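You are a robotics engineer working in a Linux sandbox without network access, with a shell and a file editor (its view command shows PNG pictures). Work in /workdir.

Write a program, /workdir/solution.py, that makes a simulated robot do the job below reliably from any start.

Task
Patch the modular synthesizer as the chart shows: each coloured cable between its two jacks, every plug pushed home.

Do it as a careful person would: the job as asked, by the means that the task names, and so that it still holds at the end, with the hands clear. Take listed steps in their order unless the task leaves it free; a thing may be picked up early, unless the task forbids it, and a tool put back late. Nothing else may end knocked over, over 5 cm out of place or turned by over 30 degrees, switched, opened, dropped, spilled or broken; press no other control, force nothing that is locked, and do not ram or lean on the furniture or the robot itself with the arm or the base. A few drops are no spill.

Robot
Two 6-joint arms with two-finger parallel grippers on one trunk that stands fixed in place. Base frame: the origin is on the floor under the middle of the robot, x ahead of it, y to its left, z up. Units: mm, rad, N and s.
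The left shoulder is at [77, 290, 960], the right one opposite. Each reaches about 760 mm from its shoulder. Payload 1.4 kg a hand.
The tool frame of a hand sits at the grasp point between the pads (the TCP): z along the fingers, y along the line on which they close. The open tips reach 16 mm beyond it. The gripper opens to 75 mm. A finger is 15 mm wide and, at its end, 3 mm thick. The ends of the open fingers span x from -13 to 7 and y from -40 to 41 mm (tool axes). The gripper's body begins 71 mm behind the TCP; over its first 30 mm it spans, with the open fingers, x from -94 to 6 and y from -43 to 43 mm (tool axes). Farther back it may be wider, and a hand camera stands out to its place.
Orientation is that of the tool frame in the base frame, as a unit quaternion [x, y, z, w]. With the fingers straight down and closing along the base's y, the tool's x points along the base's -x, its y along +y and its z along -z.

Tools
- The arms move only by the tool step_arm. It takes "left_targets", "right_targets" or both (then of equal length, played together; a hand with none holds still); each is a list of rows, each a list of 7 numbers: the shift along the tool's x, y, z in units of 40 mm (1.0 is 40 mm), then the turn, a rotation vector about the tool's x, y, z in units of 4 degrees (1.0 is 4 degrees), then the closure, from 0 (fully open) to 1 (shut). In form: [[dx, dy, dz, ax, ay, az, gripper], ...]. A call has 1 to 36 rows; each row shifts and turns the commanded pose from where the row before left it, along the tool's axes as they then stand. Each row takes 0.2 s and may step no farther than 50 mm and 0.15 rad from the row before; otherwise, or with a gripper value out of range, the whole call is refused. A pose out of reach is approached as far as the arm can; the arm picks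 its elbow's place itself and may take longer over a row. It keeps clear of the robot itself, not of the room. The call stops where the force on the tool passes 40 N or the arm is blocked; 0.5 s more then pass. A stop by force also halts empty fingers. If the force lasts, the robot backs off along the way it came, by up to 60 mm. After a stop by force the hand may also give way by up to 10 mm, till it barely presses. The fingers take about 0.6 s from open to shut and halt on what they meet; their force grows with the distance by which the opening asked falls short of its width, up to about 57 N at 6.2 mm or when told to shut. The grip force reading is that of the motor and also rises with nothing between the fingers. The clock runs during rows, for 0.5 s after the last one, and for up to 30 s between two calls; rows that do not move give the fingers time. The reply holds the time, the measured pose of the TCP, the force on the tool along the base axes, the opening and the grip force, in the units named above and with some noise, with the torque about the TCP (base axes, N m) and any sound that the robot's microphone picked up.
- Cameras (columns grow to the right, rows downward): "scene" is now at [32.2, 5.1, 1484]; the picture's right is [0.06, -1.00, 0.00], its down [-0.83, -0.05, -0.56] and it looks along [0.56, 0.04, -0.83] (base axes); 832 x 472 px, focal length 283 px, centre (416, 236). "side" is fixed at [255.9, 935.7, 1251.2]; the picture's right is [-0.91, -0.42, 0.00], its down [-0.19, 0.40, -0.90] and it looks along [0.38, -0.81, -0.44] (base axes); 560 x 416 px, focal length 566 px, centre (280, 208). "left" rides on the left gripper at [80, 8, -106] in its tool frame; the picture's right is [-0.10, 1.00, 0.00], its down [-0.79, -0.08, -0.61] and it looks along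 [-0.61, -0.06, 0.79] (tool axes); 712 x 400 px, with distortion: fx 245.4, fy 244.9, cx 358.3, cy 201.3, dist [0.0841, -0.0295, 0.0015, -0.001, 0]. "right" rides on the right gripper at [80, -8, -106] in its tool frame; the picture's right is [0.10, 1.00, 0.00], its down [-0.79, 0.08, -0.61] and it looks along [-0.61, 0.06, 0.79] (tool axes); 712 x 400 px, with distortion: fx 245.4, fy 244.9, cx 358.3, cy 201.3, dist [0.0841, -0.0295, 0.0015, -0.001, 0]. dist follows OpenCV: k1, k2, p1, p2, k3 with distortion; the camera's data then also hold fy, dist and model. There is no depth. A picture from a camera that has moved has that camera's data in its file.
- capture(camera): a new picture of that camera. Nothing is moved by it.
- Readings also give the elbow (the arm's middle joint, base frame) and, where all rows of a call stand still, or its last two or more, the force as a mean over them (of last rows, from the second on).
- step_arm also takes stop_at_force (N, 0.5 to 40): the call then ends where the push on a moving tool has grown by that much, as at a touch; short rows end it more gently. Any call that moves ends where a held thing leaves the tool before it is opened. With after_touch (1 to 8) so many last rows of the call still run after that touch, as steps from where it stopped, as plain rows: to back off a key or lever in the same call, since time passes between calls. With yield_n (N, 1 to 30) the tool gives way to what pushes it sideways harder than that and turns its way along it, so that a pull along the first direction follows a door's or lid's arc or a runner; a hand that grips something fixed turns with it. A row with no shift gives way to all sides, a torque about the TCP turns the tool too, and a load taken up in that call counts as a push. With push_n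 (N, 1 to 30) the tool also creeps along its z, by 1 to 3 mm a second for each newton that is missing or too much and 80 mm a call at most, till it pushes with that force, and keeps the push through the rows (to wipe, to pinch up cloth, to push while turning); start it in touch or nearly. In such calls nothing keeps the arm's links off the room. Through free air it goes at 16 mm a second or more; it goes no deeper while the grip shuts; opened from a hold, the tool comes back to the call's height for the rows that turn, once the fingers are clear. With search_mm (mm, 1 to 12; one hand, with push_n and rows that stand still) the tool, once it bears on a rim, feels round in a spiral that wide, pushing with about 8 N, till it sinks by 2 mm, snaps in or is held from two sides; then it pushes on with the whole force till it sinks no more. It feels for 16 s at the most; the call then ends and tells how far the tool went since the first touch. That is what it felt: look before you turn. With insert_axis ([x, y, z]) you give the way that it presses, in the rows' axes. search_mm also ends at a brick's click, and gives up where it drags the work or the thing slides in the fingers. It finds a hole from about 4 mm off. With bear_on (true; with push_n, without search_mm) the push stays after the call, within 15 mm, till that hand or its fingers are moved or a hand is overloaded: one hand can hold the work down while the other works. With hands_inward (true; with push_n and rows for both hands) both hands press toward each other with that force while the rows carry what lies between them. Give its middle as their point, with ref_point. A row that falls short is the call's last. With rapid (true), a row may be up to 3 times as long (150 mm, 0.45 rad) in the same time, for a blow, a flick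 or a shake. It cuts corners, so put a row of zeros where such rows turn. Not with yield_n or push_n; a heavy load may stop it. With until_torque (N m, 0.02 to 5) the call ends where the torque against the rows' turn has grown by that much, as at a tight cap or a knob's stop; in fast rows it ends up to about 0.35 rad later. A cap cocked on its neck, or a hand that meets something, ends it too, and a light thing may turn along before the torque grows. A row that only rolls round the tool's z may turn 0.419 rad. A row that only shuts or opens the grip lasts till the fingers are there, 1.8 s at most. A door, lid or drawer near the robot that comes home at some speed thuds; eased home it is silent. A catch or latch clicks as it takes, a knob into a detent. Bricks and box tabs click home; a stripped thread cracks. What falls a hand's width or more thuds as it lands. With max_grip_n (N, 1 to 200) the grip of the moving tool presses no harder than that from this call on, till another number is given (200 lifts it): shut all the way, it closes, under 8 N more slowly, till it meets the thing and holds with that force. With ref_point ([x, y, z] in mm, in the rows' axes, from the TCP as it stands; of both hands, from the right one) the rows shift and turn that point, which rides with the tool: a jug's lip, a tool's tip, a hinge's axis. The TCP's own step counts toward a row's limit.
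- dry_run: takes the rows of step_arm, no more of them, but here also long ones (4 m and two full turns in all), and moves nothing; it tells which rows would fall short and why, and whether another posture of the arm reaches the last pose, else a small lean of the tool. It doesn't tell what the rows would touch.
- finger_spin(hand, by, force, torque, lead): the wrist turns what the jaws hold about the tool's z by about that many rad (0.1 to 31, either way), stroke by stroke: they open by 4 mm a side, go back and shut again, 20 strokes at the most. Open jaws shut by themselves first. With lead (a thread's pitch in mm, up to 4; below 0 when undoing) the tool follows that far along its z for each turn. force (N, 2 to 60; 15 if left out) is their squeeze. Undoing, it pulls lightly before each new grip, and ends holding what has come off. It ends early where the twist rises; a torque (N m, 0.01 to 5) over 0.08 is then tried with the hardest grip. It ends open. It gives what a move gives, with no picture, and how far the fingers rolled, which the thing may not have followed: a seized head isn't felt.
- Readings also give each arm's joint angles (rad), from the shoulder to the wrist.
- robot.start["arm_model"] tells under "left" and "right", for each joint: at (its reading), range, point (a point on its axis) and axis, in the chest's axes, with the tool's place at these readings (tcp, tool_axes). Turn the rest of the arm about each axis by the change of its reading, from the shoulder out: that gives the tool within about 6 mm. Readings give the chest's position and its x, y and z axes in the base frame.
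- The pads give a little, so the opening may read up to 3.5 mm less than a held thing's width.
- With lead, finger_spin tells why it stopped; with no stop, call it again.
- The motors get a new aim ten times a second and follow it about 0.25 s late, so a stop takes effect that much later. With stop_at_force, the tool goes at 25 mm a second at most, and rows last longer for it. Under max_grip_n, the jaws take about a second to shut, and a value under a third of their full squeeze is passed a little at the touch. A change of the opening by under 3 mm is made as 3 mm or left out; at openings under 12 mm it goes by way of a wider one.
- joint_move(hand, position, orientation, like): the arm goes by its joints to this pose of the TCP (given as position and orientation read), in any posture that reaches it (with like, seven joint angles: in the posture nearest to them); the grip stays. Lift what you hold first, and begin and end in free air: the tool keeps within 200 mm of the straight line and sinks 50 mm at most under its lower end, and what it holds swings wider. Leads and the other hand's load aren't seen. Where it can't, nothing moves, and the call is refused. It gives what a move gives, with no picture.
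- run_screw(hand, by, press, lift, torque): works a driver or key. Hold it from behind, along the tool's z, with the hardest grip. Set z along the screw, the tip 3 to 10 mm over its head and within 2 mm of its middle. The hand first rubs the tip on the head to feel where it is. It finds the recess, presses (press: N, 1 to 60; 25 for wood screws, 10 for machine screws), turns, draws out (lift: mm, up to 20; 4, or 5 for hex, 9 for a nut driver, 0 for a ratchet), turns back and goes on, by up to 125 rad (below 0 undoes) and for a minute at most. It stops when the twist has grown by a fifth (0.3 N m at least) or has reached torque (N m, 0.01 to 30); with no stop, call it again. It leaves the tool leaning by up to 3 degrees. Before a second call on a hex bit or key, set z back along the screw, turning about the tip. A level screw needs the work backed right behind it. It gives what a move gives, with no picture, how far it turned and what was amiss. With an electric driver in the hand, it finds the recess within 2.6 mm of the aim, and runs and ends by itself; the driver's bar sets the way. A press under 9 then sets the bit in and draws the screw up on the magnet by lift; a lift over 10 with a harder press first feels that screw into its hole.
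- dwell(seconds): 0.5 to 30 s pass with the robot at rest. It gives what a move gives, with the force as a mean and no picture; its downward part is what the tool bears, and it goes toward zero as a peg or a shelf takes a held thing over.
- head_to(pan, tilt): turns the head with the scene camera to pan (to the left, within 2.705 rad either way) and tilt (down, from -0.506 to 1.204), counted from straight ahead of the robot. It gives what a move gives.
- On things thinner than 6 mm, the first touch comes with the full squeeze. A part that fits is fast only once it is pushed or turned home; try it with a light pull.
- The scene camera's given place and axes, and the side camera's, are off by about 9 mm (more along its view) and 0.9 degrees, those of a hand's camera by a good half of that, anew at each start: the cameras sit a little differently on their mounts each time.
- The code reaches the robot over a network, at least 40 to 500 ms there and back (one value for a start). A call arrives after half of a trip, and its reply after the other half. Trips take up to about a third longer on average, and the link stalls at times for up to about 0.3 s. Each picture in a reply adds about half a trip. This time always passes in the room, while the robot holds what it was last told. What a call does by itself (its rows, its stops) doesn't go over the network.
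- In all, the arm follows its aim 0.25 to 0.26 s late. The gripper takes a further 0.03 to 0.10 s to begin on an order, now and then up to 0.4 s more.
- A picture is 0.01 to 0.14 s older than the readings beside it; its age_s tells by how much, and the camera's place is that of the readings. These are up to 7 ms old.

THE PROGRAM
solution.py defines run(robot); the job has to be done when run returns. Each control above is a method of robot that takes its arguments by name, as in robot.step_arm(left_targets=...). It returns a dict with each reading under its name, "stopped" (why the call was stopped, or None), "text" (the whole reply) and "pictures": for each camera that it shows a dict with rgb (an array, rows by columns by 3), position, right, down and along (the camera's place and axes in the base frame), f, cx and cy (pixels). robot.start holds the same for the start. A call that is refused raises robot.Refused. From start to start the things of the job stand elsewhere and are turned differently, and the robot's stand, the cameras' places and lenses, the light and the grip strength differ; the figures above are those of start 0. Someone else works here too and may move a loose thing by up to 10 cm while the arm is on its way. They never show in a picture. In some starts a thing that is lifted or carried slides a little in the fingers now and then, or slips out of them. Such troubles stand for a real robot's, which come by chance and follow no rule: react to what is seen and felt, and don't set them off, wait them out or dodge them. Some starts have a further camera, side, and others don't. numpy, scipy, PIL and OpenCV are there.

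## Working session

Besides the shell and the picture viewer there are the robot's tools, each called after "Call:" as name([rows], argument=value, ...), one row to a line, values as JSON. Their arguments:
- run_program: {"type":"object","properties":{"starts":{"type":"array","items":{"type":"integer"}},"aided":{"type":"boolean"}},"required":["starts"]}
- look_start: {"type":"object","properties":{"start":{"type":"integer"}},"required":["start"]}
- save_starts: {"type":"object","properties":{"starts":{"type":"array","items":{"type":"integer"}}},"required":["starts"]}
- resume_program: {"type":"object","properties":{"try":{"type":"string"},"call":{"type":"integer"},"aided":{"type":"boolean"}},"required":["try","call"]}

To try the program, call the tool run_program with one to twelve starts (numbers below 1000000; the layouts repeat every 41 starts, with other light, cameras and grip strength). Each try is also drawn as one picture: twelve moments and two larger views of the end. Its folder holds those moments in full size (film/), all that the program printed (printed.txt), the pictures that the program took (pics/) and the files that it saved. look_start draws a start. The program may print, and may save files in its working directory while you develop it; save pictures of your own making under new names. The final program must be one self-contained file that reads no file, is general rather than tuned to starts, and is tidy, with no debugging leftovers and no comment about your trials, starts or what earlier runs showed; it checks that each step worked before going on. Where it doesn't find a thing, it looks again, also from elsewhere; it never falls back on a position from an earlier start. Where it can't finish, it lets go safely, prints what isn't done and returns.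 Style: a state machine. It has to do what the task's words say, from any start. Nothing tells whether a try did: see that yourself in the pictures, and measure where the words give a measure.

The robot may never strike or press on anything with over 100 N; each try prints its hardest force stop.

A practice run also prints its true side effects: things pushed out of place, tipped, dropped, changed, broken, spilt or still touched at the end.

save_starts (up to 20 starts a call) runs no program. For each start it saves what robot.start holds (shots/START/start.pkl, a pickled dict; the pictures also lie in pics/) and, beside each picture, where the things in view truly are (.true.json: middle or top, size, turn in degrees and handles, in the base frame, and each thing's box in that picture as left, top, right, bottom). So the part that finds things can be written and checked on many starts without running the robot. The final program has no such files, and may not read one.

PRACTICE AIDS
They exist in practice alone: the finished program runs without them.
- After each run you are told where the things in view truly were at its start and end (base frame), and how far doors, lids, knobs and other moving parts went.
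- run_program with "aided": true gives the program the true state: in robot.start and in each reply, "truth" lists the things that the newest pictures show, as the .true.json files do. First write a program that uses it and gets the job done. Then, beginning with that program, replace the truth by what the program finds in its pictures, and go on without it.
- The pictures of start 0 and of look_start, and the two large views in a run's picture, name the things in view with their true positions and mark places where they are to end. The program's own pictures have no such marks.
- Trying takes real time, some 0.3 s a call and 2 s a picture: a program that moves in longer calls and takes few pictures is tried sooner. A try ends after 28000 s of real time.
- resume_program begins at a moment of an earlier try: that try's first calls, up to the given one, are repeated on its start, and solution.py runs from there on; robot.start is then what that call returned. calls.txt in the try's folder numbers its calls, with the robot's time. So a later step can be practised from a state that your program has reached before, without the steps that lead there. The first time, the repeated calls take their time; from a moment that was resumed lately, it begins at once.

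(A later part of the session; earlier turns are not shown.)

```bash
cd /workdir; cat src/e_job.py
```

```text
# ---------------------------------------------------------------- the job

TABLE_Z, BOARD_Z = 740.0, 749.0
PARKED = {"left": Pose([250, 450, 1000], hand_axes(30, 0)), "right": Pose([265, -450, 976], hand_axes(0, 0))}
# The hand's outermost points in the tool frame: fingertips, camera, gripper body and wrist.
HULL = np.array([[0, 0, 16], [104, 0, -100], [104, 0, -130], [75, 0, -100], [-94, 50, -64], [-94, -50, -64],
                 [10, 50, -64], [10, -50, -64], [-44, 0, -200]], float)
# At a hand-over the two hands close at right angles; the left one looks from two places on its way to the plug.
QUARTER_TURN = Pose(R=about_z(90))
LOOKOUTS = (Pose([50, -80, -90]), Pose([35, 0, -12]))
WITHDRAWN = Pose([10, 0, -50])
# How far from the body the right hand takes a lying plug's pin, and a hanging one's.
PIN_HOLD, HANGING_PIN_HOLD = 13.8, 17.5
# The fingers' opening on a pin and on a body.
PIN_GAPS, BODY_GAPS = (0.8, 3.6), (7.0, 10.5)
# The farthest that a cable's two plugs are taken apart, seen from above.
SPAN = 270.0
# From a lying plug to where its cable's other plug is handed over.
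BESIDE = np.array([70.0, 100.0, 95.0])
# A place that suits the right hand.
HANDY_SPOT = np.array([450.0, -120.0, BOARD_Z])
# Where the left hand holds a cable up, and about where the free plug then hangs.
HOLD_UP, DANGLE = np.array([510.0, -10.0, 1310.0]), np.array([530.0, -20.0, 990.0])
# A plug is pushed again if it seems to stand out farther than this: from close by, and from afar.
PROUD, PROUD_FROM_AFAR = 1.3, 3.5
SETBACKS_PER_CABLE, REGRIPS, INSPECTIONS = 20, 2, 4


class Setback(Exception):
    """A step did not work; the job goes on from what is then in the hands. A long attempt counts for several."""

    def __init__(self, reason, weight=1):
        super().__init__(reason)
        self.weight = weight


class Job:
    """The state machine. Each state is a method that returns the name of the next one.

    The right hand picks a plug up by its pin and holds it out; the left hand takes it by its body and plugs it in.
    A cable's second plug is picked up before the first is carried off, so that nothing is dragged."""

    def __init__(self, robot):
        self.robot = robot
        self.rig = Rig(robot)
        self.known = self.rig.known
        self.chart, self.patch = None, {}
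        self.plugged, self.abandoned = set(), set()
        self.colour, self.jack, self.loose = None, None, []
        self.panel_lost = False
        self.grips = {"left": None, "right": None}
        self.last_seen, self.lanes = np.array([400.0, 0.0, BOARD_Z]), {}
        self.misses, self.drift = [], np.zeros(2)
        self.setbacks = dict.fromkeys([None, *COLOURS], 0)
        self.setbacks_in_a_row = self.regrips = self.inspections = 0

    def work(self, state="survey"):
        while state:
            checkpoint(self, state)  #D
            try:
                state = getattr(self, state)()
            except (Setback, self.robot.Refused) as setback:
                print(f"{self.colour or 'start'}, {state}: {setback}")
                log("SETBACK", state, setback); snap("side", "scene")  #D
                weight = getattr(setback, "weight", 1)
                self.setbacks[self.colour] += weight
                self.setbacks_in_a_row += weight
                state = "recover" if self.setbacks[self.colour] < SETBACKS_PER_CABLE + 8 else "report"

    # ------------------------------------------------------------ helpers

    def open_jacks(self):
        return [jack for jack in self.patch[self.colour] if jack not in self.plugged]

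    def jack_place(self, jack):
        return self.known.panel()(JACKS[jack])

    def standing(self, jack, offset=(0, 0, 0)):
        """The pose of a plug that is home in a jack, or offset from there in the panel's axes."""
        panel = self.known.panel()
        return Pose(panel(JACKS[jack] + offset), hand_axes(heading(panel.R[:, 0]), 0))

    def hold(self, jack):
        """The left hand's pose on a plug, in the plug's frame: the farther its jack, the more the hand leans."""
        for lean in range(25, 60, 3):
            hold = grasp(lean, -17, 8)
            if self.rig.spare("left", self.standing(jack, (5, 0, PIN + 18)) @ hold) > 0.3:
                break
        return hold

    def plug_in(self, side):
        return self.rig.pose(side) @ self.grips[side]

    def headroom(self, pose, floor):
        """How far the hand keeps off a level, the robot's platform, the synthesizer, its plugs and the chart."""
        points = pose(HULL)
        x, _, z = points.T
        panel, chart = self.known.panel().inv()(points), self.chart.inv()(points)
        return min((z - floor).min(), np.maximum(x - 175, z - 895).min(),
                   np.max([*(np.abs(panel[:, :2]) - [95, 195]).T, panel[:, 2] - 15], axis=0).min(),
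                   np.max([*(np.abs(panel[:, :2]) - [95, 155]).T, panel[:, 2] - 50], axis=0).min(),
                   np.max([chart[:, 0] - 150, np.abs(chart[:, 1]) - 260, chart[:, 2] - 40], axis=0).min())

    def can_take(self, side, pose, floor, spare=0.05):
        return self.rig.spare(side, pose) > spare and self.headroom(pose, floor) > 0

    def note_grip(self, side, plug):
        """Notes the pose of the plug that a hand has just taken, in the hand's frame; None if it has let go."""
        self.grips[side] = plug and centred(plug)
        self.setbacks_in_a_row = 0

    def check_grips(self):
        for side, grip in self.grips.items():
            if grip and self.rig.arms[side].gap < 0.5:
                self.note_grip(side, None)
                raise Setback(f"the plug slipped out of the {side} hand")

    def move(self, goals, **options):
        reply = self.rig.move(goals, **options)
        if reply["stopped"]:
            self.rig.play({side: [] for side in goals}, 2)
        self.check_grips()
        if reply["stopped"] or "would meet" in reply["text"]:
            raise Setback("a hand was stopped on its way")

    def park_empty_hands(self):
        goals = {side: PARKED[side] for side, grip in self.grips.items() if not grip}
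        if goals:
            self.move(goals)

    def travel(self, side, goal, floor, rest=2):
        """Moves a hand to a pose, by way of a higher one if it would dip under a level on the way."""
        route = self.rig.route(side, goal)
        if min(self.headroom(route(u), floor) for u in np.linspace(0.2, 0.8, 7)) < 0:
            self.move({side: route(0.5).shifted([0, 0, 50])})
        self.move({side: goal}, rest=rest)

    def lift(self, side, height, **options):
        self.move({side: self.rig.pose(side).shifted(UP * height)}, **options)

    def press(self, side, depth, step, force):
        """Lowers a hand until it meets this force."""
        aim = self.rig.arms[side].aim
        self.rig.play({side: [aim.shifted(-UP * d) for d in np.arange(step, depth + step, step)]}, stop_at_force=force)
        self.check_grips()

    def scene_view(self, pan, tilt):
        self.robot.head_to(pan=pan, tilt=tilt)
        return View(self.robot.capture(camera="scene")["pictures"]["scene"])

    def panel_view(self, strict=True):
        """A view from the left hand; if `strict`, it has to show the panel where it is thought to be."""
        view = self.rig.look("left")
        found = self.known.sight_panel(view)
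        log("landmarks", found)  #D
        if strict and not found:
            self.panel_lost = True
            raise Setback("the synthesizer is not seen where it was")
        return self.rig.placed(view)

    # ------------------------------------------------------------ getting to know the scene

    def survey(self):
        """Finds the synthesizer and reads the chart, with the arms out of the way."""
        for side in SIDES:
            self.rig.open(side, 0, 0)
        self.move(PARKED)
        for pan, tilt in ((0.3, 0.8), (0.5, 0.65), (0.0, 0.9), (0.9, 0.85), (-0.5, 0.8)):
            view = self.scene_view(pan, tilt)
            ahead = Pose([520 * np.cos(pan), 150 + 520 * np.sin(pan), PANEL_Z])
            panel = search_panel(view, ahead, np.arange(-60, 61, 3))
            reading = panel and read_chart(view, panel)
            if reading:
                self.known.place_panel(panel)
                self.chart, self.patch = reading
                return "calibrate"
        print("The synthesizer and its chart were not found.")
        return "report"

    def viewpoints(self, side, count):
        """Hand poses that show the panel from postures as unlike as possible, the best view of it first."""
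        random, panel, mount = np.random.default_rng(0), self.known.panel(), self.known.mount(side)
        poses, joints, overview = [], [], []
        for trial in range(6000):
            R = hand_axes(*random.uniform([-100, -15, -50], [100, 85, 50]))
            sight = unit(R @ mount.R @ [random.uniform(-0.5, 0.5), random.uniform(-0.5, -0.15), 1])
            target = panel([-15, random.uniform(-110, 70), 0])
            pose = Pose(target - sight * random.uniform(160, 280 + trial / 20) - R @ mount.p, R)
            if sight[2] < -0.42 and self.can_take(side, pose, 860, 0.12):
                local = (pose @ mount).inv()(panel(LANDMARKS))
                x, y = local[:, 0] / local[:, 2], local[:, 1] / local[:, 2]
                clear_of_fingers = y < np.minimum(0.9 * np.abs(x) - 0.2, 0.3)
                seen = np.sum((local[:, 2] > 0) & (np.abs(x) < 1.2) & (y > -0.7) & clear_of_fingers)
                if seen >= 12:
                    poses.append(pose)
                    joints.append(self.known.joints(side, pose) * [1.5, 1.5, 1.5, 1, 1, 0.8])
                    overview.append(seen - 10 * sight[2])
            if len(poses) >= 150:
                break
        if not poses:
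            raise Setback(f"the {side} hand cannot get a view of the panel")
        joints, chosen = np.array(joints), [int(np.argmax(overview))]
        while len(chosen) < min(count, len(poses)):
            chosen.append(int(np.argmax(np.linalg.norm(joints[:, None] - joints[chosen], axis=2).min(axis=1))))
        for i in range(1, len(chosen)):
            chosen[i:] = sorted(chosen[i:], key=lambda j: norm(joints[j] - joints[chosen[i - 1]]))
        return [poses[i] for i in chosen]

    def calibrate(self):
        """Learns how each hand and its camera truly lie, from views of the panel."""
        first = self.known.panel()
        for side, count in (("left", 9), ("right", 7)):
            casts = []
            for pose in self.viewpoints(side, count):
                self.travel(side, pose, 840, rest=1)
                view = self.rig.look(side)
                if self.known.sight_panel(view):
                    casts.append(self.rig.placed(view).cast(self.known.panel()(GREY_SPOTS)))
            log(side, len(casts), np.median(casts, axis=0))  #D
            self.travel(side, PARKED[side] if side == "left" else Pose([350, -100, 950], hand_axes(0, 0)), 840, 0)
            if len(casts) < count - 3:
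                raise Setback(f"the {side} hand's camera did not make out the panel")
            self.rig.arms[side].cast *= np.median(casts, axis=0) / np.median(casts, axis=0).min()
        self.known.revise()
        self.chart = self.chart.shifted(self.known.panel().p - first.p)
        log(self.known.panel().p, heading(self.known.panel().R[:, 0]))  #D
        return "decide"

    def decide(self):
        """Chooses the next step from what is plugged in and what is in the hands."""
        if any(self.grips.values()) and (self.colour in self.abandoned or self.setbacks_in_a_row > 3):
            return "set_down"
        if self.colour is None or self.colour in self.abandoned or not self.open_jacks():
            waiting = [colour for colour, jacks in self.patch.items()
                       if colour not in self.abandoned and not self.plugged.issuperset(jacks)]
            if not waiting:
                return "inspect"
            self.colour, self.loose = waiting[0], []
        if self.grips["right"] and not self.grips["left"]:
            return "present"
        if sum(grip is not None for grip in self.grips.values()) == len(self.open_jacks()):
            return "carry"
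        if len(self.open_jacks()) == 1:
            return "unplug"
        if self.grips["left"]:
            return "pick" if self.loose and not self.setbacks_in_a_row else "hang"
        return "pick" if self.loose else "find"

    # ------------------------------------------------------------ picking up

    def viewpoint(self, R, spot, height):
        """The right hand's pose with these axes that shows a spot beyond its fingers, from `height` above it."""
        mount = self.known.mount("right")
        sight = R @ mount.R @ [0, -0.5, 1]
        return Pose(spot + sight * height / sight[2] - R @ mount.p, R)

    def look_down(self, spot, height):
        """A view of a spot from above; None if it is out of reach."""
        swivel = heading(spot - self.rig.arms["right"].kinematics.points[0])
        for share, lean in ((0, -10), (0, 0), (0.5, 0), (0.5, 15), (1, 0), (1, 15), (1, 30), (1, 45)):
            pose = self.viewpoint(hand_axes(share * swivel, lean), spot, height)
            if self.can_take("right", pose, 790):
                self.travel("right", pose, 800, rest=1)
                return self.rig.look("right")
        return None

    def plugs_near(self, spot, reach, height):
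        """Looks down on a spot. Returns the loose plugs of the present cable that the right hand can pick up there."""
        view = self.look_down(spot, height)
        if view is None:
            return []
        plugs = []
        for plug, score in lying_plugs(view, self.colour, BOARD_Z + 5, spot, reach):
            log("   lying", plug.p, heading(plug.R[:, 2]), score, on_wood(view, plug))  #D
            if not on_wood(view, plug):
                plug = Pose(view.on_level(view.project(plug.p), TABLE_Z + 5), plug.R)
            held = self.grips["left"] and norm(view.project(plug.p) - view.project(self.plug_in("left").p)) < 25
            off_synthesizer = np.any(np.abs(self.known.panel().inv()(plug.p)[:2]) > [90, 190])
            if score > 0.7 and not held and off_synthesizer and (self.pin_grasp(plug) or self.shift_plan(plug)):
                plugs.append(plug)
        note("lying", view, plugs=plugs)  #D
        return plugs[:2]

    def can_reach_down(self, pose):
        return all(self.can_take("right", pose.shifted(UP * lift), TABLE_Z - 8) for lift in (0, 25))

    def pin_grasp(self, plug, along=PIN_HOLD, tilts=(25, 20, 30, 15, 35, 10)):
        """The right hand's pose on the pin of a lying plug; None if there is none."""
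        return next(filter(self.can_reach_down, (plug @ grasp(90 + tilt, along, 11.5) for tilt in tilts)), None)

    def shift_plan(self, plug):
        """For a plug whose pin cannot be taken where it lies: a hold on its body, and a motion to a better place."""
        middle = plug @ Pose([0, 0, -12])
        holds = list(filter(self.can_reach_down, (middle @ Pose(R=about_x(flip)) @ grasp(90 + tilt, 0, 11.5)
< truncated lines 295-472 >
...rn "aim"

    def aim(self):
        """Measures the panel and the plug's front end in one picture, from over a bare spot beside the jack."""
        rig, jack = self.rig, JACKS[self.open_jacks()[0]]
        crowd = sum(np.sign(JACKS[other][1] - jack[1]) for other in self.plugged if norm(JACKS[other] - jack) < 40)
        aside = np.array([0.0, -6.0 if crowd > 0 else 6.0])
        self.drift = aside / 6
        if rig.spare("left", self.over(18, aside)) < 0.05:
            raise Setback("the jack is out of reach with this hold")
        self.move({"left": self.over(18, aside)}, pace=25, stop_at_force=22)
        rig.play({"left": []}, 1)
        # From this close, plugs and cables may hide the landmarks; a second attempt relies on the view from higher up.
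        view, guess = self.panel_view(strict=not self.setbacks_in_a_row), self.plug_in("left")
        plug, score = fit_plug([view], self.colour, guess, [0.1, 2, 4, 0.1, 0.1], whole=False)
        note("aim", view, plug=plug, guess=guess); log("aim", score, (guess.inv() @ plug).p); compare(self.colour, plug)  #D
        if score > 0.3:
            self.grips["left"] = rig.pose("left").inv() @ plug
        rig.settle("left", self.over(15, aside), 2.0, 2)
        return "touch"

    def look_in_touch(self):
        """A view while the pin bears on the panel, and the calibration as it is under that load."""
        view, loaded = self.rig.look("left"), copy.copy(self.known)
        loaded.sight_panel(view)
        log("   moved", self.tip(loaded) - self.tip())  #D
        return view.at(loaded.camera("left", view.joints)), loaded

    def touch(self):
        """Sets the pin's tip on the panel. That tells how far it is along the camera's line of sight to it."""
        for force in (6, 8):
            self.press("left", 40, 2.5, force)
            if self.tip()[2] < 4:
                break
        view, loaded = self.look_in_touch()
        hand = loaded.hand("left", view.joints)
        tip = (hand @ self.grips["left"])([0, 0, PIN])
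        spot = view.on_level(view.project(tip), PANEL_Z)
        note("touch", view, guess=hand @ self.grips["left"], points=[spot])  #D
        if norm(spot - tip) > 12:
            raise Setback("the pin did not come down on the panel")
        self.grips["left"] = self.grips["left"].shifted(hand.R.T @ (spot - tip))
        log("TOUCH", spot - tip, self.tip(loaded)); compare(self.colour, hand @ self.grips["left"])  #D
        return "probe"

    def likeliest_offset(self):
        """Where to put the tip next, from the jack, seeing that it did not go in at the earlier places."""
        grid = level_grid((0, 0), (8.25, 8.25), 0.5, 0)[..., :2]
        belief = (1 + np.sum((grid / [1.8, 1.1]) ** 2, axis=2)) ** -2
        for miss in self.misses:
            belief *= 1 - 0.9 * np.exp(-(np.sum((grid - miss) ** 2, axis=2) / 1.8) ** 2)
        return grid.reshape(-1, 2)[np.argmax(cv2.GaussianBlur(belief, (0, 0), 1.6))]

    def probe(self):
        """Tries the pin at the likeliest place with a light push."""
        offset = self.likeliest_offset() - self.drift
        self.lift("left", 6 - self.tip()[2], pace=10)
        self.move({"left": self.over(5, offset)}, pace=10)
        self.rig.settle("left", self.over(3.5, offset), 0.9, 5)
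        before = self.tip()
        self.press("left", 28, 2, 7)
        log("aimed", offset, "at", before, "pressed", self.tip())  #D
        if -2.5 <= self.tip()[2] < -0.7:
            self.press("left", 20, 1.5, 10)
            log("again", self.tip())  #D
        if self.tip()[2] < -2.5:
            return "seat"
        _, loaded = self.look_in_touch()
        view = _  #D
        self.misses.append(self.tip(loaded)[:2])
        self.drift += 0.5 * (np.clip(self.misses[-1] - before[:2], -2, 2) - self.drift)
        note("miss", view, guess=loaded.hand("left", view.joints) @ self.grips["left"]); log("MISS", self.tip(loaded)); compare(self.colour, loaded.hand("left", view.joints) @ self.grips["left"])  #D
        if len(self.misses) > 15:
            raise Setback("the pin does not find the jack", 2)
        if len(self.misses) % 6:
            return "probe"
        self.lift("left", 12, pace=10)
        return "aim"

    def seat(self):
        """Pushes the plug harder and harder until it snaps home, and once more; then lets go of it."""
        for force in (17, 24, 30):
            home = self.rig.heard_snap
            self.press("left", 30, 1.5, force)
            log("seat", self.tip(), self.rig.arms["left"].force, self.rig.heard_snap); compare(self.colour, self.plug_in("left"))  #D
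            if home and force > 17:
                break
        if not self.rig.heard_snap and (self.regrips or self.tip()[2] > 4 - PIN):
            raise Setback("the plug does not snap home")
        self.jack = self.open_jacks()[0]
        self.plugged.add(self.jack)
        self.note_grip("left", None)
        self.rig.open("left", 18, 2)
        self.move({"left": self.rig.pose("left").shifted(self.known.panel().R @ [-25, 0, 70])}, pace=20, rest=1)
        return "verify"

    def protrusion(self, view, colour, jack):
        """How far a plug stands out of a jack; None if none is seen there."""
        plug, score = fit_plug([view], colour, self.standing(jack, (0, 0, 3)), [0.1, 1, 4, 3, 0.1])
        note("seated", view, plug=plug); log("   standing", jack, score, plug.p[2] - PANEL_Z)  #D
        return plug.p[2] - PANEL_Z if score > 0.55 else None

    def verify(self):
        """Takes the plug afresh for another push unless it has snapped and is seen to be home."""
        height = self.protrusion(self.panel_view(), self.colour, self.jack) or 0.0
        if not self.rig.heard_snap or height > PROUD and self.regrips < REGRIPS:
            self.regrips += 1
            self.grip_standing(self.jack, height)
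            return "seat"
        self.lift("left", 60)
        return "decide"

    def grip_standing(self, jack, height):
        """The left hand takes hold of a plug that stands in a jack."""
        rig, hold = self.rig, self.hold(jack)
        rig.open("left", 20, 0)
        self.move({"left": self.standing(jack, (-10, 0, height + 35)) @ hold}, pace=25, rest=1)
        self.panel_view()
        plug = self.standing(jack, (0, 0, height))
        self.move({"left": plug @ hold}, pace=10, rest=1)
        rig.settle("left", plug @ hold)
        rig.open("left", 0, 4)
        self.plugged.discard(jack)
        if not BODY_GAPS[0] < rig.arms["left"].gap < BODY_GAPS[1]:
            rig.open("left", 18, 2)
            raise Setback("there is no plug to take hold of")
        self.note_grip("left", rig.pose("left").inv() @ plug)
        self.patch[self.colour].sort(key=lambda other: other != jack)

    # ------------------------------------------------------------ making good

    def recover(self):
        """Lifts the hands clear after a setback; gives a cable up after too many."""
        rig = self.rig
        goals = {side: rig.pose(side).shifted(UP * np.clip(930 - rig.pose(side).p[2], 0, 70)) for side in SIDES}
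        self.move(goals, pace=20, rest=2)
        if self.colour is None:
            self.known.reset()
            return "survey" if self.setbacks[None] < 3 else "finish"
        if self.setbacks[self.colour] >= SETBACKS_PER_CABLE:
            self.abandoned.add(self.colour)
        elif self.panel_lost:
            return "relocate"
        self.park_empty_hands()
        return "decide"

    def relocate(self):
        """Looks for the synthesizer anew: with the left hand's camera from two heights, and with the head's."""
        for rise in (0, 70):
            self.lift("left", rise, rest=1)
            view, before = self.rig.look("left"), self.known.panel()
            for source in ("memory", "hand", "head"):
                trial = copy.copy(self.known)
                trial.state, trial.covariance = trial.state.copy(), trial.covariance.copy()
                if source != "memory":
                    wide = view if source == "hand" else self.scene_view(np.radians(heading(before.p)), 0.8)
                    panel = search_panel(wide, before, np.arange(-45, 46, 3))
                    if not panel:
                        continue
                    trial.place_panel(panel)
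                if trial.sight_panel(view):
                    self.known = self.rig.known = trial
                    self.panel_lost = False
                    return "decide"
        raise Setback("the synthesizer is not found")

    def unplug(self):
        """Pulls a cable's one plug out again, to get at its other end."""
        jack, = self.plugged & set(self.patch[self.colour])
        self.move({"right": PARKED["right"]})
        self.travel("left", self.standing(jack, (-25, 0, 120)) @ self.hold(jack), 860, rest=1)
        self.panel_view()
        self.grip_standing(jack, 0.0)
        self.lift("left", 40, pace=8)
        return "decide"

    def hang(self):
        """The left hand holds its cable up until the free plug hangs in the air; turned another way each time."""
        self.loose, here = [], self.rig.pose("left").p
        self.park_empty_hands()
        self.move({"left": Pose([min(here[0], 480), here[1], 1140], hand_axes(-45, 60))}, pace=30)
        yaw, roll = ((-35, 100), (-35, -100), (-80, 100), (-80, -100))[self.setbacks_in_a_row % 4]
        self.move({"left": Pose(HOLD_UP, hand_axes(yaw, 100) @ about_z(roll))}, pace=25, rest=10)
        snap("side", "scene")  #D
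        return "catch"

    def catching_frame(self, plug):
        """A hanging plug's frame, turned so that the right hand can take its pin, and that hold; or None."""
        for angle in (115, 105, 95, 88):
            for yaw in (45, 60, 30, 75, 15, 90, 0, 105, -15):
                frame, hold = plug_frame(plug.p, plug.R[:, 2], about_z(yaw)[:, 1]), grasp(angle, HANGING_PIN_HOLD, 6)
                if all(self.can_take("right", frame @ hold @ Pose([0, 0, -back]), 800, 0.1) for back in (0, 90)):
                    return frame, hold
        return None

    def catch(self):
        """The right hand looks at the hanging plug from three sides and takes it by its pin."""
        rig, views = self.rig, []
        rig.open("right", 26, 0)
        for yaw in (85, 55, 20):
            self.move({"right": self.viewpoint(hand_axes(yaw, 62), DANGLE, 80)}, rest=2)
            views.append(rig.look("right"))
        found = hanging_plugs(views, self.colour, DANGLE)
        log("hanging", [(plug.p, plug.R[:, 2], round(score, 2)) for plug, score in found[:4]]); [note("hanging%d" % i, view, plugs=[f[0] for f in found[:3]]) for i, view in enumerate(views)]  #D
        plan = next(filter(None, (self.catching_frame(plug) for plug, score in found if score > 0.6)), None)
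        if not plan:
            raise Setback("the free plug does not hang where it can be taken")
        plug, hold = plan
        compare(self.colour, plug)  #D
        self.move({"right": plug @ hold @ Pose([0, 0, -90])})
        self.move({"right": plug @ hold @ Pose([0, 0, -35])}, pace=20, rest=2)
        plug, score = fit_plug([rig.look("right")], self.colour, plug, [1.5, 4, 4, 6, 2])
        log("close", score, (plan[0].inv() @ plug).p, hold.R[:, 2], (plug @ hold).R[:, 2]); compare(self.colour, plug)  #D
        for _ in range(4 if score > 0.4 else 0):
            self.move({"right": plug @ hold}, pace=10, rest=1)
            rig.settle("right", plug @ hold)
            rig.open("right", 0, 4)
            gap = rig.arms["right"].gap
            log("caught", gap); snap("right")  #D
            if PIN_GAPS[0] < gap < PIN_GAPS[1]:
                self.note_grip("right", rig.pose("right").inv() @ plug)
                self.move({"left": Pose(plug.p + [0, 180, 170], hand_axes(-20, 45))}, pace=25)
                return "decide"
            rig.open("right", 26, 4)
            sight = unit(plug.p - (rig.pose("right") @ self.known.mount("right")).p)
            plug = plug.shifted(sight * (7 if gap <= PIN_GAPS[0] else -5))
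        self.move({"right": plug @ hold @ Pose([0, 0, -90])})
        raise Setback("the fingers did not get the hanging plug's pin")

    def set_down(self):
        """Sets a held plug down: on the board if its other end is loose, else in front of the synthesizer."""
        side, panel = "left" if self.grips["left"] else "right", self.known.panel()
        self.park_empty_hands()
        spot = panel([-140, panel.inv()(self.rig.pose(side).p)[1], 0])
        if len(self.open_jacks()) == 2 and not all(self.grips.values()):
            spot = self.last_seen = np.mean(list(self.lanes.values()), axis=0) - [0, 15, 0]
        R = hand_axes(heading(spot - self.rig.arms[side].kinematics.points[0]), 10)
        self.move({side: Pose([*spot[:2], 910], R)}, pace=25)
        self.move({side: Pose([*spot[:2], 810], R)}, pace=25, rest=1)
        self.press(side, 70, 4, 8)
        self.note_grip(side, None)
        self.rig.open(side, 30)
        self.lift(side, 130)
        self.park_empty_hands()
        self.loose = []
        return "decide"

    # ------------------------------------------------------------ finishing

    def inspect(self):
        """Looks at every plug once more, from three places."""
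        self.inspections += 1
        self.move({"right": PARKED["right"]})
        heights = {(colour, jack): [] for colour, jacks in self.patch.items() for jack in jacks if jack in self.plugged}
        for y in (-100, 0, 100):
            self.travel("left", self.standing("FILTER CUTOFF", (-110, y, 110)) @ grasp(25, -17, 8), 860, rest=1)
            view = self.panel_view()
            for (colour, jack), seen in heights.items():
                height = self.protrusion(view, colour, jack) if abs(JACKS[jack][1] - y) < 140 else None
                seen += [] if height is None else [height]
        for (colour, jack), seen in heights.items():
            if min(seen, default=99) > PROUD_FROM_AFAR:
                print(f"{colour}: the plug in {jack} does not seem to be home")
                if self.inspections < INSPECTIONS:
                    self.colour, self.loose, self.regrips, self.rig.heard_snap = colour, [], 0, True
                    self.grip_standing(jack, min(seen, default=0.0))
                    return "seat"
                self.plugged.discard(jack)
        return "finish"

    def finish(self):
        self.move({side: self.rig.pose(side).shifted(UP * 50) for side in SIDES})
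        self.move(PARKED)
        snap("side", "scene")  #D
        return "report"

    def report(self):
        for side in SIDES:
            self.rig.open(side, 30)
        missing = ", ".join(f"{colour} in {jack}" for colour, jacks in self.patch.items()
                            for jack in jacks if jack not in self.plugged)
        print("The patch is complete." if self.patch and not missing else f"Not done: {missing or 'the whole patch'}")
        return None
```

```bash
cd /workdir; sed -n 290,475p src/e_job.py
```

```text
    def shift_plan(self, plug):
        """For a plug whose pin cannot be taken where it lies: a hold on its body, and a motion to a better place."""
        middle = plug @ Pose([0, 0, -12])
        holds = list(filter(self.can_reach_down, (middle @ Pose(R=about_x(flip)) @ grasp(90 + tilt, 0, 11.5)
                                                  for tilt in (0, -15, 15, -30, 30) for flip in (0, 180))))
        way, swing = unit((HANDY_SPOT - middle.p) * [1, 1, 0]), wrap(195 - heading(plug.R[:, 2]))
        for share, distance in product((1.0, 0.7, 0.4), (40, 70, 100)):
            motion = Pose(middle.p + distance * way, about_z(share * swing)) @ Pose(-middle.p)
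            for hold in holds if self.pin_grasp(motion @ plug, tilts=[25]) else []:
                if self.can_reach_down(motion @ hold):
                    return hold, motion
        return None

    def close_on(self, goal):
        """Lowers the open right hand until it touches the ground and shuts it. Returns the opening."""
        self.move({"right": goal.shifted(UP * 16)}, rest=1)
        self.rig.settle("right", goal.shifted(UP * 10))
        for depth in (27, 12, 12):
            self.press("right", depth, 3, 6)
            if self.rig.pose("right").p[2] < goal.p[2] + 3.8:
                break
        self.rig.open("right", 0, 4)
        log("gap", self.rig.arms["right"].gap, goal.R.T @ (self.rig.pose("right").p - goal.p))  #D
        return self.rig.arms["right"].gap

    def find(self):
        """Looks for the present cable's plugs: where plugs were last seen, then all over the table."""
        self.rig.open("right", 18, 0)
        elsewhere = [np.array([x, y, BOARD_Z]) for y in (-300, -100, 100) for x in (350, 550)]
        for spot in (self.last_seen + [0, -40, 0], *elsewhere):
            self.loose = sorted(self.plugs_near(spot, 250, 250), key=lambda plug: -plug.p[1])
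            if self.loose:
                return "pick"
        raise Setback("no plug is in sight and in reach", 5)

    def pick(self):
        """The right hand takes a lying plug by its pin."""
        rig = self.rig
        expected = self.loose.pop(0)
        rig.open("right", 18, 0)
        for _ in range(3):
            plugs = self.plugs_near(expected.p, 150, 170) or self.plugs_near(expected.p + [80, 0, 0], 200, 220)
            if not plugs:
                raise Setback("the plug is no longer where it was")
            plug, *others = sorted(plugs, key=lambda plug: norm(plug.p - expected.p))
            if norm(plug.p - expected.p) < 45:
                break
            expected = plug
        compare(self.colour, plug)  #D
        self.last_seen = plug.p
        if not self.grips["left"]:
            self.loose = others or self.loose
            self.lanes.setdefault(self.colour, plug.p)
        if not self.pin_grasp(plug) or self.setbacks_in_a_row > 1 and self.shift_plan(plug):
            self.loose.insert(0, plug)
            return "hang" if self.grips["left"] else "shift"
        for along in PIN_HOLD + np.array([0, 3, 6]):
            hold = self.pin_grasp(plug, along) or self.pin_grasp(plug).shifted(plug.R[:, 2] * (along - PIN_HOLD))
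            gap = self.close_on(hold)
            if PIN_GAPS[0] < gap < PIN_GAPS[1]:
                self.note_grip("right", rig.pose("right").inv() @ plug)
                self.move({"right": rig.pose("right").shifted([10, 0, 70])})
                return "decide"
            rig.open("right", 18, 2)
            if gap <= PIN_GAPS[0]:
                break
        self.loose.append(plug)
        raise Setback("the fingers did not get the pin")

    def shift(self):
        """The right hand moves a lying plug by its body to where its pin can be taken."""
        rig = self.rig
        plug = self.loose.pop(0)
        hold, motion = self.shift_plan(plug)
        self.setbacks[self.colour] += 1
        rig.open("right", 24, 0)
        if not BODY_GAPS[0] < self.close_on(hold) < BODY_GAPS[1]:
            rig.open("right", 24, 2)
            raise Setback("the fingers did not get the plug's body")
        hold = rig.pose("right")
        self.lift("right", 16)
        if norm(turn_vector(motion.R)) > 0.7:
            # Drawn forward at the end, the plug has its cable straight behind it and does not spring back.
            self.move({"right": (motion @ hold).shifted(45 * UP - 90 * (motion @ plug).R[:, 2])}, pace=20)
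        self.move({"right": (motion @ hold).shifted(UP * 14)}, pace=20, rest=1)
        self.press("right", 33, 3, 6)
        rig.open("right", 22, 2)
        self.lift("right", 50)
        self.loose.insert(0, motion @ plug)
        self.setbacks_in_a_row = 0
        return "pick" if self.setbacks[self.colour] < SETBACKS_PER_CABLE else "recover"

    # ------------------------------------------------------------ handing over

    def station(self, wanted, places):
        """The right hand's pose at the place nearest to the wanted one where the left hand can take its plug."""
        held, hold = self.grips["right"], self.hold(self.open_jacks()[1 if self.grips["left"] else 0])
        for place in sorted(places, key=lambda place: norm(place - wanted)):
            for yaw, lean in ((75, 60), (75, 75), (60, 45), (75, 45), (90, 75), (90, 60), (60, 60)):
                R = hand_axes(yaw, lean)
                pose = Pose(place - R @ held.p, R)
                poses = [("right", pose), ("right", pose @ WITHDRAWN)]
                poses += [("left", pose @ held @ QUARTER_TURN @ shift @ hold) for shift in (Pose(), *LOOKOUTS)]
                if all(self.can_take(side, each, 800, 0.25) for side, each in poses):
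                    return pose
        raise Setback("there is no place where both hands can meet")

    def station_by_panel(self):
        """A station within the cable's reach of its first jack, clear of the left hand at work there."""
        jack = self.jack_place([*(self.plugged & set(self.patch[self.colour])), *self.open_jacks()][0])
        places = level_grid(jack, (300, 300), 20, 920).reshape(-1, 3)
        places = places[(np.linalg.norm((places - jack)[:, :2], axis=1) < SPAN) & (places[:, 1] < jack[1] - 120)]
        return self.station(jack + [-20, -170, 130], places)

    def present(self):
        """The right hand holds its plug out, and the left hand comes to look at it."""
        if len(self.open_jacks()) == 2:
            wanted = self.loose[0].p + BESIDE if self.loose else self.plug_in("right").p
            pose = self.station(wanted, level_grid(wanted, (130, 130), 20, max(wanted[2], 849)).reshape(-1, 3))
        else:
            pose = self.station_by_panel()
        log("station", pose.p, pose.R[:, 2])  #D
        self.rig.open("left", 40, 0)
        lookout = pose @ self.grips["right"] @ QUARTER_TURN @ LOOKOUTS[0] @ self.hold(self.open_jacks()[0])
        self.move({"right": pose, "left": lookout}, rest=2)
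        return "take"

    def take(self):
        """The left hand measures the plug from two sides and takes it by its body."""
        rig, hold = self.rig, self.hold(self.open_jacks()[0])
        views, guess = [rig.look("left")], self.plug_in("right") @ QUARTER_TURN
        plug, score = fit_plug(views, self.colour, guess, [2, 4, 4, 8, 2])
        note("take", views[0], plug=plug, guess=guess)  #D
        self.move({"left": plug @ LOOKOUTS[1] @ hold}, rest=2)
        views.append(rig.look("left"))
        plug, score = fit_plug(views, self.colour, plug, [4, 2, 3, 4, 2])
        note("take", views[1], plug=plug, guess=guess); log("take", score, (guess.inv() @ plug).p, np.degrees(turn_vector((guess.inv() @ plug).R))); compare(self.colour, plug)  #D
        if score < 0.5:
            raise Setback("the plug is not seen in the right hand")
        held = rig.pose("right").inv() @ plug
        rig.open("left", 22, 0)
        self.move({"left": plug @ hold}, pace=10, rest=1)
        rig.settle("left", plug @ hold)
        carried = rig.pose("left").inv() @ rig.pose("right") @ held
        rig.open("left", 0, 4)
        log("gaps", rig.arms["left"].gap, rig.arms["right"].gap)  #D
        if not BODY_GAPS[0] < rig.arms["left"].gap < BODY_GAPS[1]:
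            rig.open("left", 30, 2)
            self.move({"left": plug @ LOOKOUTS[1] @ hold}, pace=20)
            raise Setback("the left hand did not get the plug")
        self.note_grip("left", carried)
        self.note_grip("right", None)
        rig.open("right", 18, 2)
        self.move({"right": rig.pose("right") @ WITHDRAWN})
        return "decide"

    # ------------------------------------------------------------ plugging in

    def over(self, height, offset=(0, 0)):
        """The left hand's pose with the pin's tip at this height over the jack."""
        return self.standing(self.open_jacks()[0], (*offset, PIN + height)) @ self.grips["left"].inv()

    def tip(self, known=None):
        """Where the pin's tip is from the jack, in the panel's axes."""
        known = known or self.known
        plug = known.panel().inv() @ known.hand("left", self.rig.arms["left"].joints) @ self.grips["left"]
        return plug([0, 0, PIN]) - JACKS[self.open_jacks()[0]]

    def carry(self):
        """Brings the plug high over its jack, with the cable's other end following, and checks the panel's place."""
        rig, goals = self.rig, {"left": self.over(130)}
        if self.grips["right"]:
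            goals["right"] = self.station_by_panel()
            if rig.pose("right").p[2] < 880:
                self.move({"left": rig.pose("left").shifted([0, 30, 80]), "right": rig.pose("right").shifted(UP * 80)})
        elif norm(rig.pose("right").p - rig.pose("left").p) < 150:
            goals["right"] = rig.pose("right").shifted([0, -60, 0])
        self.move(goals)
        self.move({"left": self.over(70, (-15, 0))}, pace=25, rest=1)
        self.panel_view()
        self.misses, self.regrips, rig.heard_snap = [], 0, False
        return "aim"

    def aim(self):
        """Measures the panel and the plug's front end in one picture, from over a bare spot beside the jack."""
```

```bash
cd /workdir; cat src/c_arm.py; cat tmp/sub.py
```

```text
# ---------------------------------------------------------------- arms

class Kinematics:
    """The six turning joints of one arm: swivel, shoulder, elbow, wrist pitch, wrist yaw and roll."""

    def __init__(self, model, chest):
        self.used = [i for i, axis in enumerate(model["axis"]) if norm(axis) > 0.5]
        self.home = np.array(model["at"], float)[self.used]
        self.limits = np.array(model["range"], float)[self.used]
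        self.points = np.array(model["point"], float)[self.used] + chest
        self.axes = unit(np.array(model["axis"], float)[self.used])
        u, _, vt = np.linalg.svd(np.array(model["tool_axes"], float).T)
        self.tool = Pose(np.array(model["tcp"]) + chest, u @ vt)
        # The arm is laid out straight ahead with its fingers down; solve() counts from there.
        self.ahead = np.array([0.0, *self.home[1:4], np.pi / 2, 0.0])
        fingers = self.chain(self.ahead)[0].R[:, 2]
        self.ahead[3] += np.arctan2(fingers[0], -fingers[2])
        tool, points, axes = self.chain(self.ahead)
        wrist = points[4] + axes[4] * ((points[5] - points[4]) @ axes[4])
        self.wrist = tool.inv()(wrist)
        self.signs = np.sign([axes[0, 2], 1, 1, 1, axes[4, 0], axes[5, 2]])
        corners = [complex(p[0] - points[0, 0], -p[2]) for p in (*points[1:4], wrist)]
        self.shoulder, self.links = corners[0], np.diff(corners)
        self.limits[2, 0] = np.angle(self.links[0] / self.links[1]) + self.ahead[2] + 0.3

    def chain(self, joints):
        """The tool's pose, and each joint's point and axis."""
        R, p = np.eye(3), np.zeros(3)
        points, axes = np.empty((6, 3)), np.empty((6, 3))
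        for i in range(6):
            points[i], axes[i] = R @ self.points[i] + p, R @ self.axes[i]
            step = turn(axes[i] * (joints[i] - self.home[i]))
            R, p = step @ R, step @ (p - points[i]) + points[i]
        return Pose(p, R) @ self.tool, points, axes

    def forward(self, joints):
        return self.chain(joints)[0]

    def solve(self, goal):
        """The joint angles for a tool pose; spare() tells whether the arm can take them."""
        wrist = goal(self.wrist) - [*self.points[0, :2], 0]
        swivel = np.arctan2(wrist[1], wrist[0])
        R = turn([0, 0, -swivel]) @ goal.R
        yaw, pitch, roll = np.arcsin(R[1, 2]), np.arctan2(-R[0, 2], -R[2, 2]), np.arctan2(-R[1, 0], R[1, 1])
        span = complex(np.hypot(*wrist[:2]), -wrist[2]) - self.links[2] * np.exp(1j * pitch) - self.shoulder
        upper, fore = np.abs(self.links[:2])
        cosine = (abs(span) ** 2 - upper ** 2 - fore ** 2) / (2 * upper * fore)
        bend = np.arccos(np.clip(cosine, -1, 1)) - max(cosine - 1, 0)
        shoulder = np.angle(span / (upper + fore * np.exp(1j * bend)) / self.links[0])
        elbow = bend - np.angle(self.links[1] / self.links[0])
        return self.ahead + self.signs * [swivel, shoulder, elbow, pitch - shoulder - elbow, yaw, roll]

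    def spare(self, joints):
        """How far (rad) the joints are from the nearest limit; below 0 they are beyond it."""
        return float(min((joints - self.limits[:, 0]).min(), (self.limits[:, 1] - joints).min()))

    def droop(self, joints):
        """The turn that the hand's weight adds, unread, in the wrist's gears."""
        tool, points, axes = self.chain(joints)
        levers = np.sum(np.cross(tool([-40, 0, -100]) - points, -UP) * axes, axis=1)
        return np.array([0, 0, 0, 0.0055, 0.004, 0]) * np.tanh(levers / 15)


SIDES = ("left", "right")


class Calibration:
    """A Kalman filter over what the readings miss: the errors of both arms and the panel's place."""

    OFFSETS, PLAY, GAINS, MOUNT, SHIFT, LEAN = (slice(i, i + n) for i, n in
                                                ((0, 6), (6, 6), (12, 6), (18, 6), (24, 3), (27, 2)))
    ARM_SPREAD = np.r_[np.radians([1, 1, 1, 2.7, 2.7, 2.7]), 0.0012, 0.0012, 0.0012, 0.003, 0.003, 0.004,
                       0.002, 0.006, 0.006, 0.004, 0.005, 0.002, 5, 5, 5, np.radians([0.6, 0.6, 0.6]),
                       3.5, 3.5, 3.5, np.radians([0.7, 0.7])]
    PANEL_SPREAD = np.array([20, 15, 0, 0, 0, np.radians(2)])
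    PARTS = {"left": np.arange(0, 29), "right": np.arange(29, 58), "panel": np.arange(58, 64)}

    def __init__(self, arms):
        self.arms = arms
        self.panel_guess = None
        self.reset()

    def reset(self):
        self.state, self.covariance, self.sightings = np.zeros(64), np.eye(64), []

    def errors(self, side, state=None):
        return (self.state if state is None else state)[self.PARTS[side]] * self.ARM_SPREAD

    def foot(self, side, errors):
        """How the whole arm is displaced, given that the tool's place is read about right in its home posture."""
        kinematics, lean = self.arms[side].kinematics, turn([*errors[self.LEAN], 0])
        at_home = kinematics.forward(kinematics.home + errors[self.OFFSETS])
        return Pose(kinematics.tool.p + errors[self.SHIFT] - lean @ at_home.p, lean)

    def slips(self, side, errors, joints):
        travel = joints - self.arms[side].kinematics.home
        return errors[self.OFFSETS] + errors[self.PLAY] + errors[self.GAINS] * travel

    def hand(self, side, joints, state=None):
        """The tool's true pose at these joint angles (readings with their droop)."""
        errors = self.errors(side, state)
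        return self.foot(side, errors) @ self.arms[side].kinematics.forward(joints + self.slips(side, errors, joints))

    def mount(self, side, state=None):
        return self.arms[side].mount.nudged(self.errors(side, state)[self.MOUNT])

    def camera(self, side, joints, state=None):
        return self.hand(side, joints, state) @ self.mount(side, state)

    def joints(self, side, pose):
        """The joint readings at which the tool truly has this pose."""
        errors, kinematics = self.errors(side), self.arms[side].kinematics
        true = kinematics.solve(self.foot(side, errors).inv() @ pose)
        return true - self.slips(side, errors, true - errors[self.OFFSETS]) - kinematics.droop(true)

    def panel(self, state=None):
        state = self.state if state is None else state
        return self.panel_guess.nudged(state[self.PARTS["panel"]] * self.PANEL_SPREAD)

    def loosen(self, indices, kept):
        self.state[indices] *= kept
        self.covariance[indices] *= kept
        self.covariance[:, indices] *= kept
        self.covariance[indices, indices] += 1 - kept ** 2

    def place_panel(self, guess):
        self.panel_guess = guess
        self.loosen(self.PARTS["panel"], 0.0)

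    def moved(self, side, angle):
        self.loosen(self.PARTS[side][self.PLAY], np.exp(-angle / 0.3))

    def slopes(self, parts, function, state):
        """The derivative of a function of the state that depends on the named parts of it."""
        value = function(state)
        slopes = np.zeros((len(value), len(state)))
        for i in np.concatenate([self.PARTS[part] for part in parts]):
            slopes[:, i] = (function(state + 0.01 * (np.arange(len(state)) == i)) - value) / 0.01
        return slopes

    def sight_panel(self, view):
        """Learns from the panel's landmarks in a hand's view. Tells whether they were found."""
        def camera(state):
            return self.panel(state).inv() @ self.camera(view.side, view.joints, state)

        def misfit(state):
            return (view.at(camera(state)).project(marks) - pixels).ravel() / 0.4

        parts, expected = (view.side, "panel"), camera(self.state)
        slopes = self.slopes(parts, lambda state: camera(state).minus(expected), self.state)
        marks, pixels = track_panel(view.at(expected), slopes @ self.covariance @ slopes.T)
        log("marks", len(marks))  #D
        return len(marks) >= 6 and self.learn(parts, misfit)

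    def weigh(self, parts, misfit, anchor):
        """The state and its information after a measurement, which is taken as linear about `anchor`."""
        slopes = self.slopes(parts, misfit, anchor)
        prior = np.linalg.inv(self.covariance)
        information = prior + slopes.T @ slopes
        gradient = slopes.T @ misfit(anchor) + prior @ (anchor - self.state)
        return anchor - np.linalg.solve(information, gradient), information

    def learn(self, parts, misfit, limit=40.0):
        """Takes in a measurement, given as a state's misfit in standard deviations. Tells if it was credible."""
        state = self.state
        for _ in range(3):
            state, information = self.weigh(parts, misfit, state)
        if (state - self.state) @ np.linalg.solve(self.covariance, state - self.state) > limit:
            return False
        self.state, self.covariance = state, np.linalg.inv(information)
        self.sightings = [*self.sightings, (parts, misfit)]
        return True

    def revise(self):
        """Works through the sightings again, now that it is known where to linearise them."""
        anchor = self.state
        self.state, self.covariance = np.zeros_like(anchor), np.eye(len(anchor))
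        for parts, misfit in self.sightings:
            for side in SIDES:
                self.moved(side, np.inf)
            self.state, information = self.weigh(parts, misfit, anchor)
            self.covariance = np.linalg.inv(information)


class Arm:
    """One arm's model, its last reading and what it was last told."""

    def __init__(self, side, start):
        self.side = side
        self.kinematics = Kinematics(start["arm_model"][side], np.array(start["chest position"]))
        self.take(start)
        self.aim = self.reading
        self.mount = self.reading.inv() @ View(start["pictures"][side]).pose
        self.cast = np.ones(3)
        self.closure = 1.0 if self.gap < 12 else max(0.0, 1 - self.gap / 75)

    def take(self, reply):
        axes = Rotation.from_quat(reply[self.side + "_orientation"]).as_matrix()
        self.read(Pose(reply[self.side + "_position"], axes))
        self.gap = reply[self.side + "_finger_gap"]
        self.force = np.array(reply[self.side + "_force"], float)  #D

    def read(self, pose):
        self.reading = pose
        joints = self.kinematics.solve(pose)
        self.joints = joints + self.kinematics.droop(joints)

    def rows(self, path):
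        steps = [a.inv() @ b for a, b in zip(path, path[1:])]
        return [np.r_[step.p / 40, np.degrees(turn_vector(step.R)) / 4, self.closure].tolist() for step in steps]

    def nearest(self, path):
        """The pose on a commanded path that is nearest to the reading."""
        poses = [a.nudged(b.minus(a) * u) for a, b in zip(path, path[1:]) for u in np.linspace(0, 1, 11)]
        return min(poses, key=lambda pose: norm(pose.minus(self.reading) * [1, 1, 1, 50, 50, 50]))

    def resync(self):
        """After a move through free air: draws the record of the commanded pose toward where the arm came to rest."""
        miss = self.reading.minus(self.aim)
        self.aim = self.aim.nudged(miss * (0.9 if norm(miss[:3]) > 10 or norm(miss[3:]) > 0.08 else 0.2))


class Rig:
    """Moves the two arms to true poses and takes pictures from true places."""

    def __init__(self, robot):
        self.robot = robot
        self.arms = {side: Arm(side, robot.start) for side in SIDES}
        self.known = Calibration(self.arms)
        self.heard_snap = False

    def pose(self, side):
        return self.known.hand(side, self.arms[side].joints)

    def spare(self, side, pose):
        return self.arms[side].kinematics.spare(self.known.joints(side, pose))

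    def look(self, side):
        arm = self.arms[side]
        view = View(self.robot.capture(camera=side)["pictures"][side], arm.cast)
        arm.read(view.pose @ arm.mount.inv())
        view.side, view.joints = side, arm.joints
        return self.placed(view)

    def placed(self, view):
        """A hand's view, set where its camera truly was as far as that is known now."""
        return view.at(self.known.camera(view.side, view.joints))

    def play(self, paths, rest=0, **options):
        """Sends the arms along lists of commanded poses, all of one length, and then lets them rest."""
        paths = {side: [self.arms[side].aim, *path] for side, path in paths.items()}
        paths = {side: path + path[-1:] * rest for side, path in paths.items()}
        count = len(next(iter(paths.values()))) - 1
        size = -(-count // -(-count // 36))
        for first in range(0, count, size):
            parts = {side: path[first:first + size + 1] for side, path in paths.items()}
            targets = {side + "_targets": self.arms[side].rows(part) for side, part in parts.items()}
            reply = self.robot.step_arm(**targets, **options)
            self.heard_snap |= "snap" in reply["text"]
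            for side, arm in self.arms.items():
                before = arm.joints
                arm.take(reply)
                self.known.moved(side, np.abs(arm.joints - before).max())
                if side in parts:
                    arm.aim = arm.nearest(parts[side]) if reply["stopped"] else parts[side][-1]
                    if "is now the measured one" in reply["text"]:
                        arm.aim = arm.reading
            if reply["stopped"]:
                break
        return reply

    def within_reach(self, side, goal):
        """The pose itself or, if it is too far for the arm, the same place with the fingers leaned outward."""
        axis = unit(np.cross(goal.p - self.arms[side].kinematics.points[0], UP))
        poses = (Pose(goal.p, turn(np.radians(lean) * axis) @ goal.R) for lean in range(0, 60, 3))
        return next((pose for pose in poses if self.spare(side, pose) > 0.02), goal)

    def route(self, side, goal):
        """The way to a true pose, as a function from 0 to 1: a straight line wherever the arm can follow one."""
        kinematics, aim, goal = self.arms[side].kinematics, self.arms[side].aim, self.within_reach(side, goal)
        first = kinematics.solve(aim)
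        last = np.clip(self.known.joints(side, goal), *(kinematics.limits + [0.02, -0.02]).T)
        end = kinematics.forward(last)

        def by_joints(u):
            return kinematics.forward(first + u * (last - first))

        def straight(u):
            return Pose(aim.p + u * (end.p - aim.p), by_joints(u).R)

        room = min(kinematics.spare(first), kinematics.spare(last), 0.04) - 0.02
        fits = all(kinematics.spare(kinematics.solve(straight(u))) > room for u in np.linspace(0.1, 0.9, 7))
        return straight if fits else by_joints

    def move(self, goals, pace=40.0, rest=0, **options):
        """Moves the given hands together to true poses, by at most `pace` mm a row."""
        routes = {side: self.route(side, goal) for side, goal in goals.items()}
        count = 1
        for route in routes.values():
            poses = [route(u) for u in np.linspace(0, 1, 9)]
            steps = np.array([b.minus(a) for a, b in zip(poses, poses[1:])])
            count = max(count, 8 * np.linalg.norm(steps[:, :3], axis=1).max() / pace,
                        8 * np.linalg.norm(steps[:, 3:], axis=1).max() / 0.125)
        speeds = np.ones(int(np.ceil(count)))
        if pace > 10 and count > 1:
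            speeds = np.r_[0.5, speeds[1:], 0.4, 0.1]
        shares = np.cumsum(speeds) / speeds.sum()
        reply = self.play({side: [route(u) for u in shares] for side, route in routes.items()}, rest, **options)
        if rest and not reply["stopped"]:
            for side in goals:
                self.arms[side].resync()
        return reply

    def settle(self, side, goal, within=1.2, tries=4):
        """Corrects for the joints' friction until the tool is at the goal's place."""
        arm = self.arms[side]
        for _ in range(tries):
            miss = goal.minus(self.pose(side))
            if norm(miss[:3]) < within or norm(miss[:3]) > 40:
                break
            twist = 0.7 * miss[3:] * min(1.0, 0.15 / norm(miss[3:])) * (norm(miss[3:]) > 0.03)
            shares = np.linspace(0, 1, 2 + min(int(norm(miss[:3]) / 3), 3))[1:]
            self.play({side: [arm.aim.nudged(share * np.r_[0.8 * miss[:3], twist]) for share in shares]})

    def open(self, side, gap, rest=3):
        """Sets the fingers' opening; 0 grips."""
        self.arms[side].closure = 1 - gap / 75
        if rest:
            self.play({side: []}, rest)


def sub(path, a, b):
    s=open(path).read(); assert s.count(a)==1,(a,s.count(a)); open(path,'w').write(s.replace(a,b))
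E='/workdir/src/e_job.py'; C='/workdir/src/c_arm.py'; D='/workdir/src/d_plug.py'; A='/workdir/src/a_head.py'; B='/workdir/src/b_panel.py'
```

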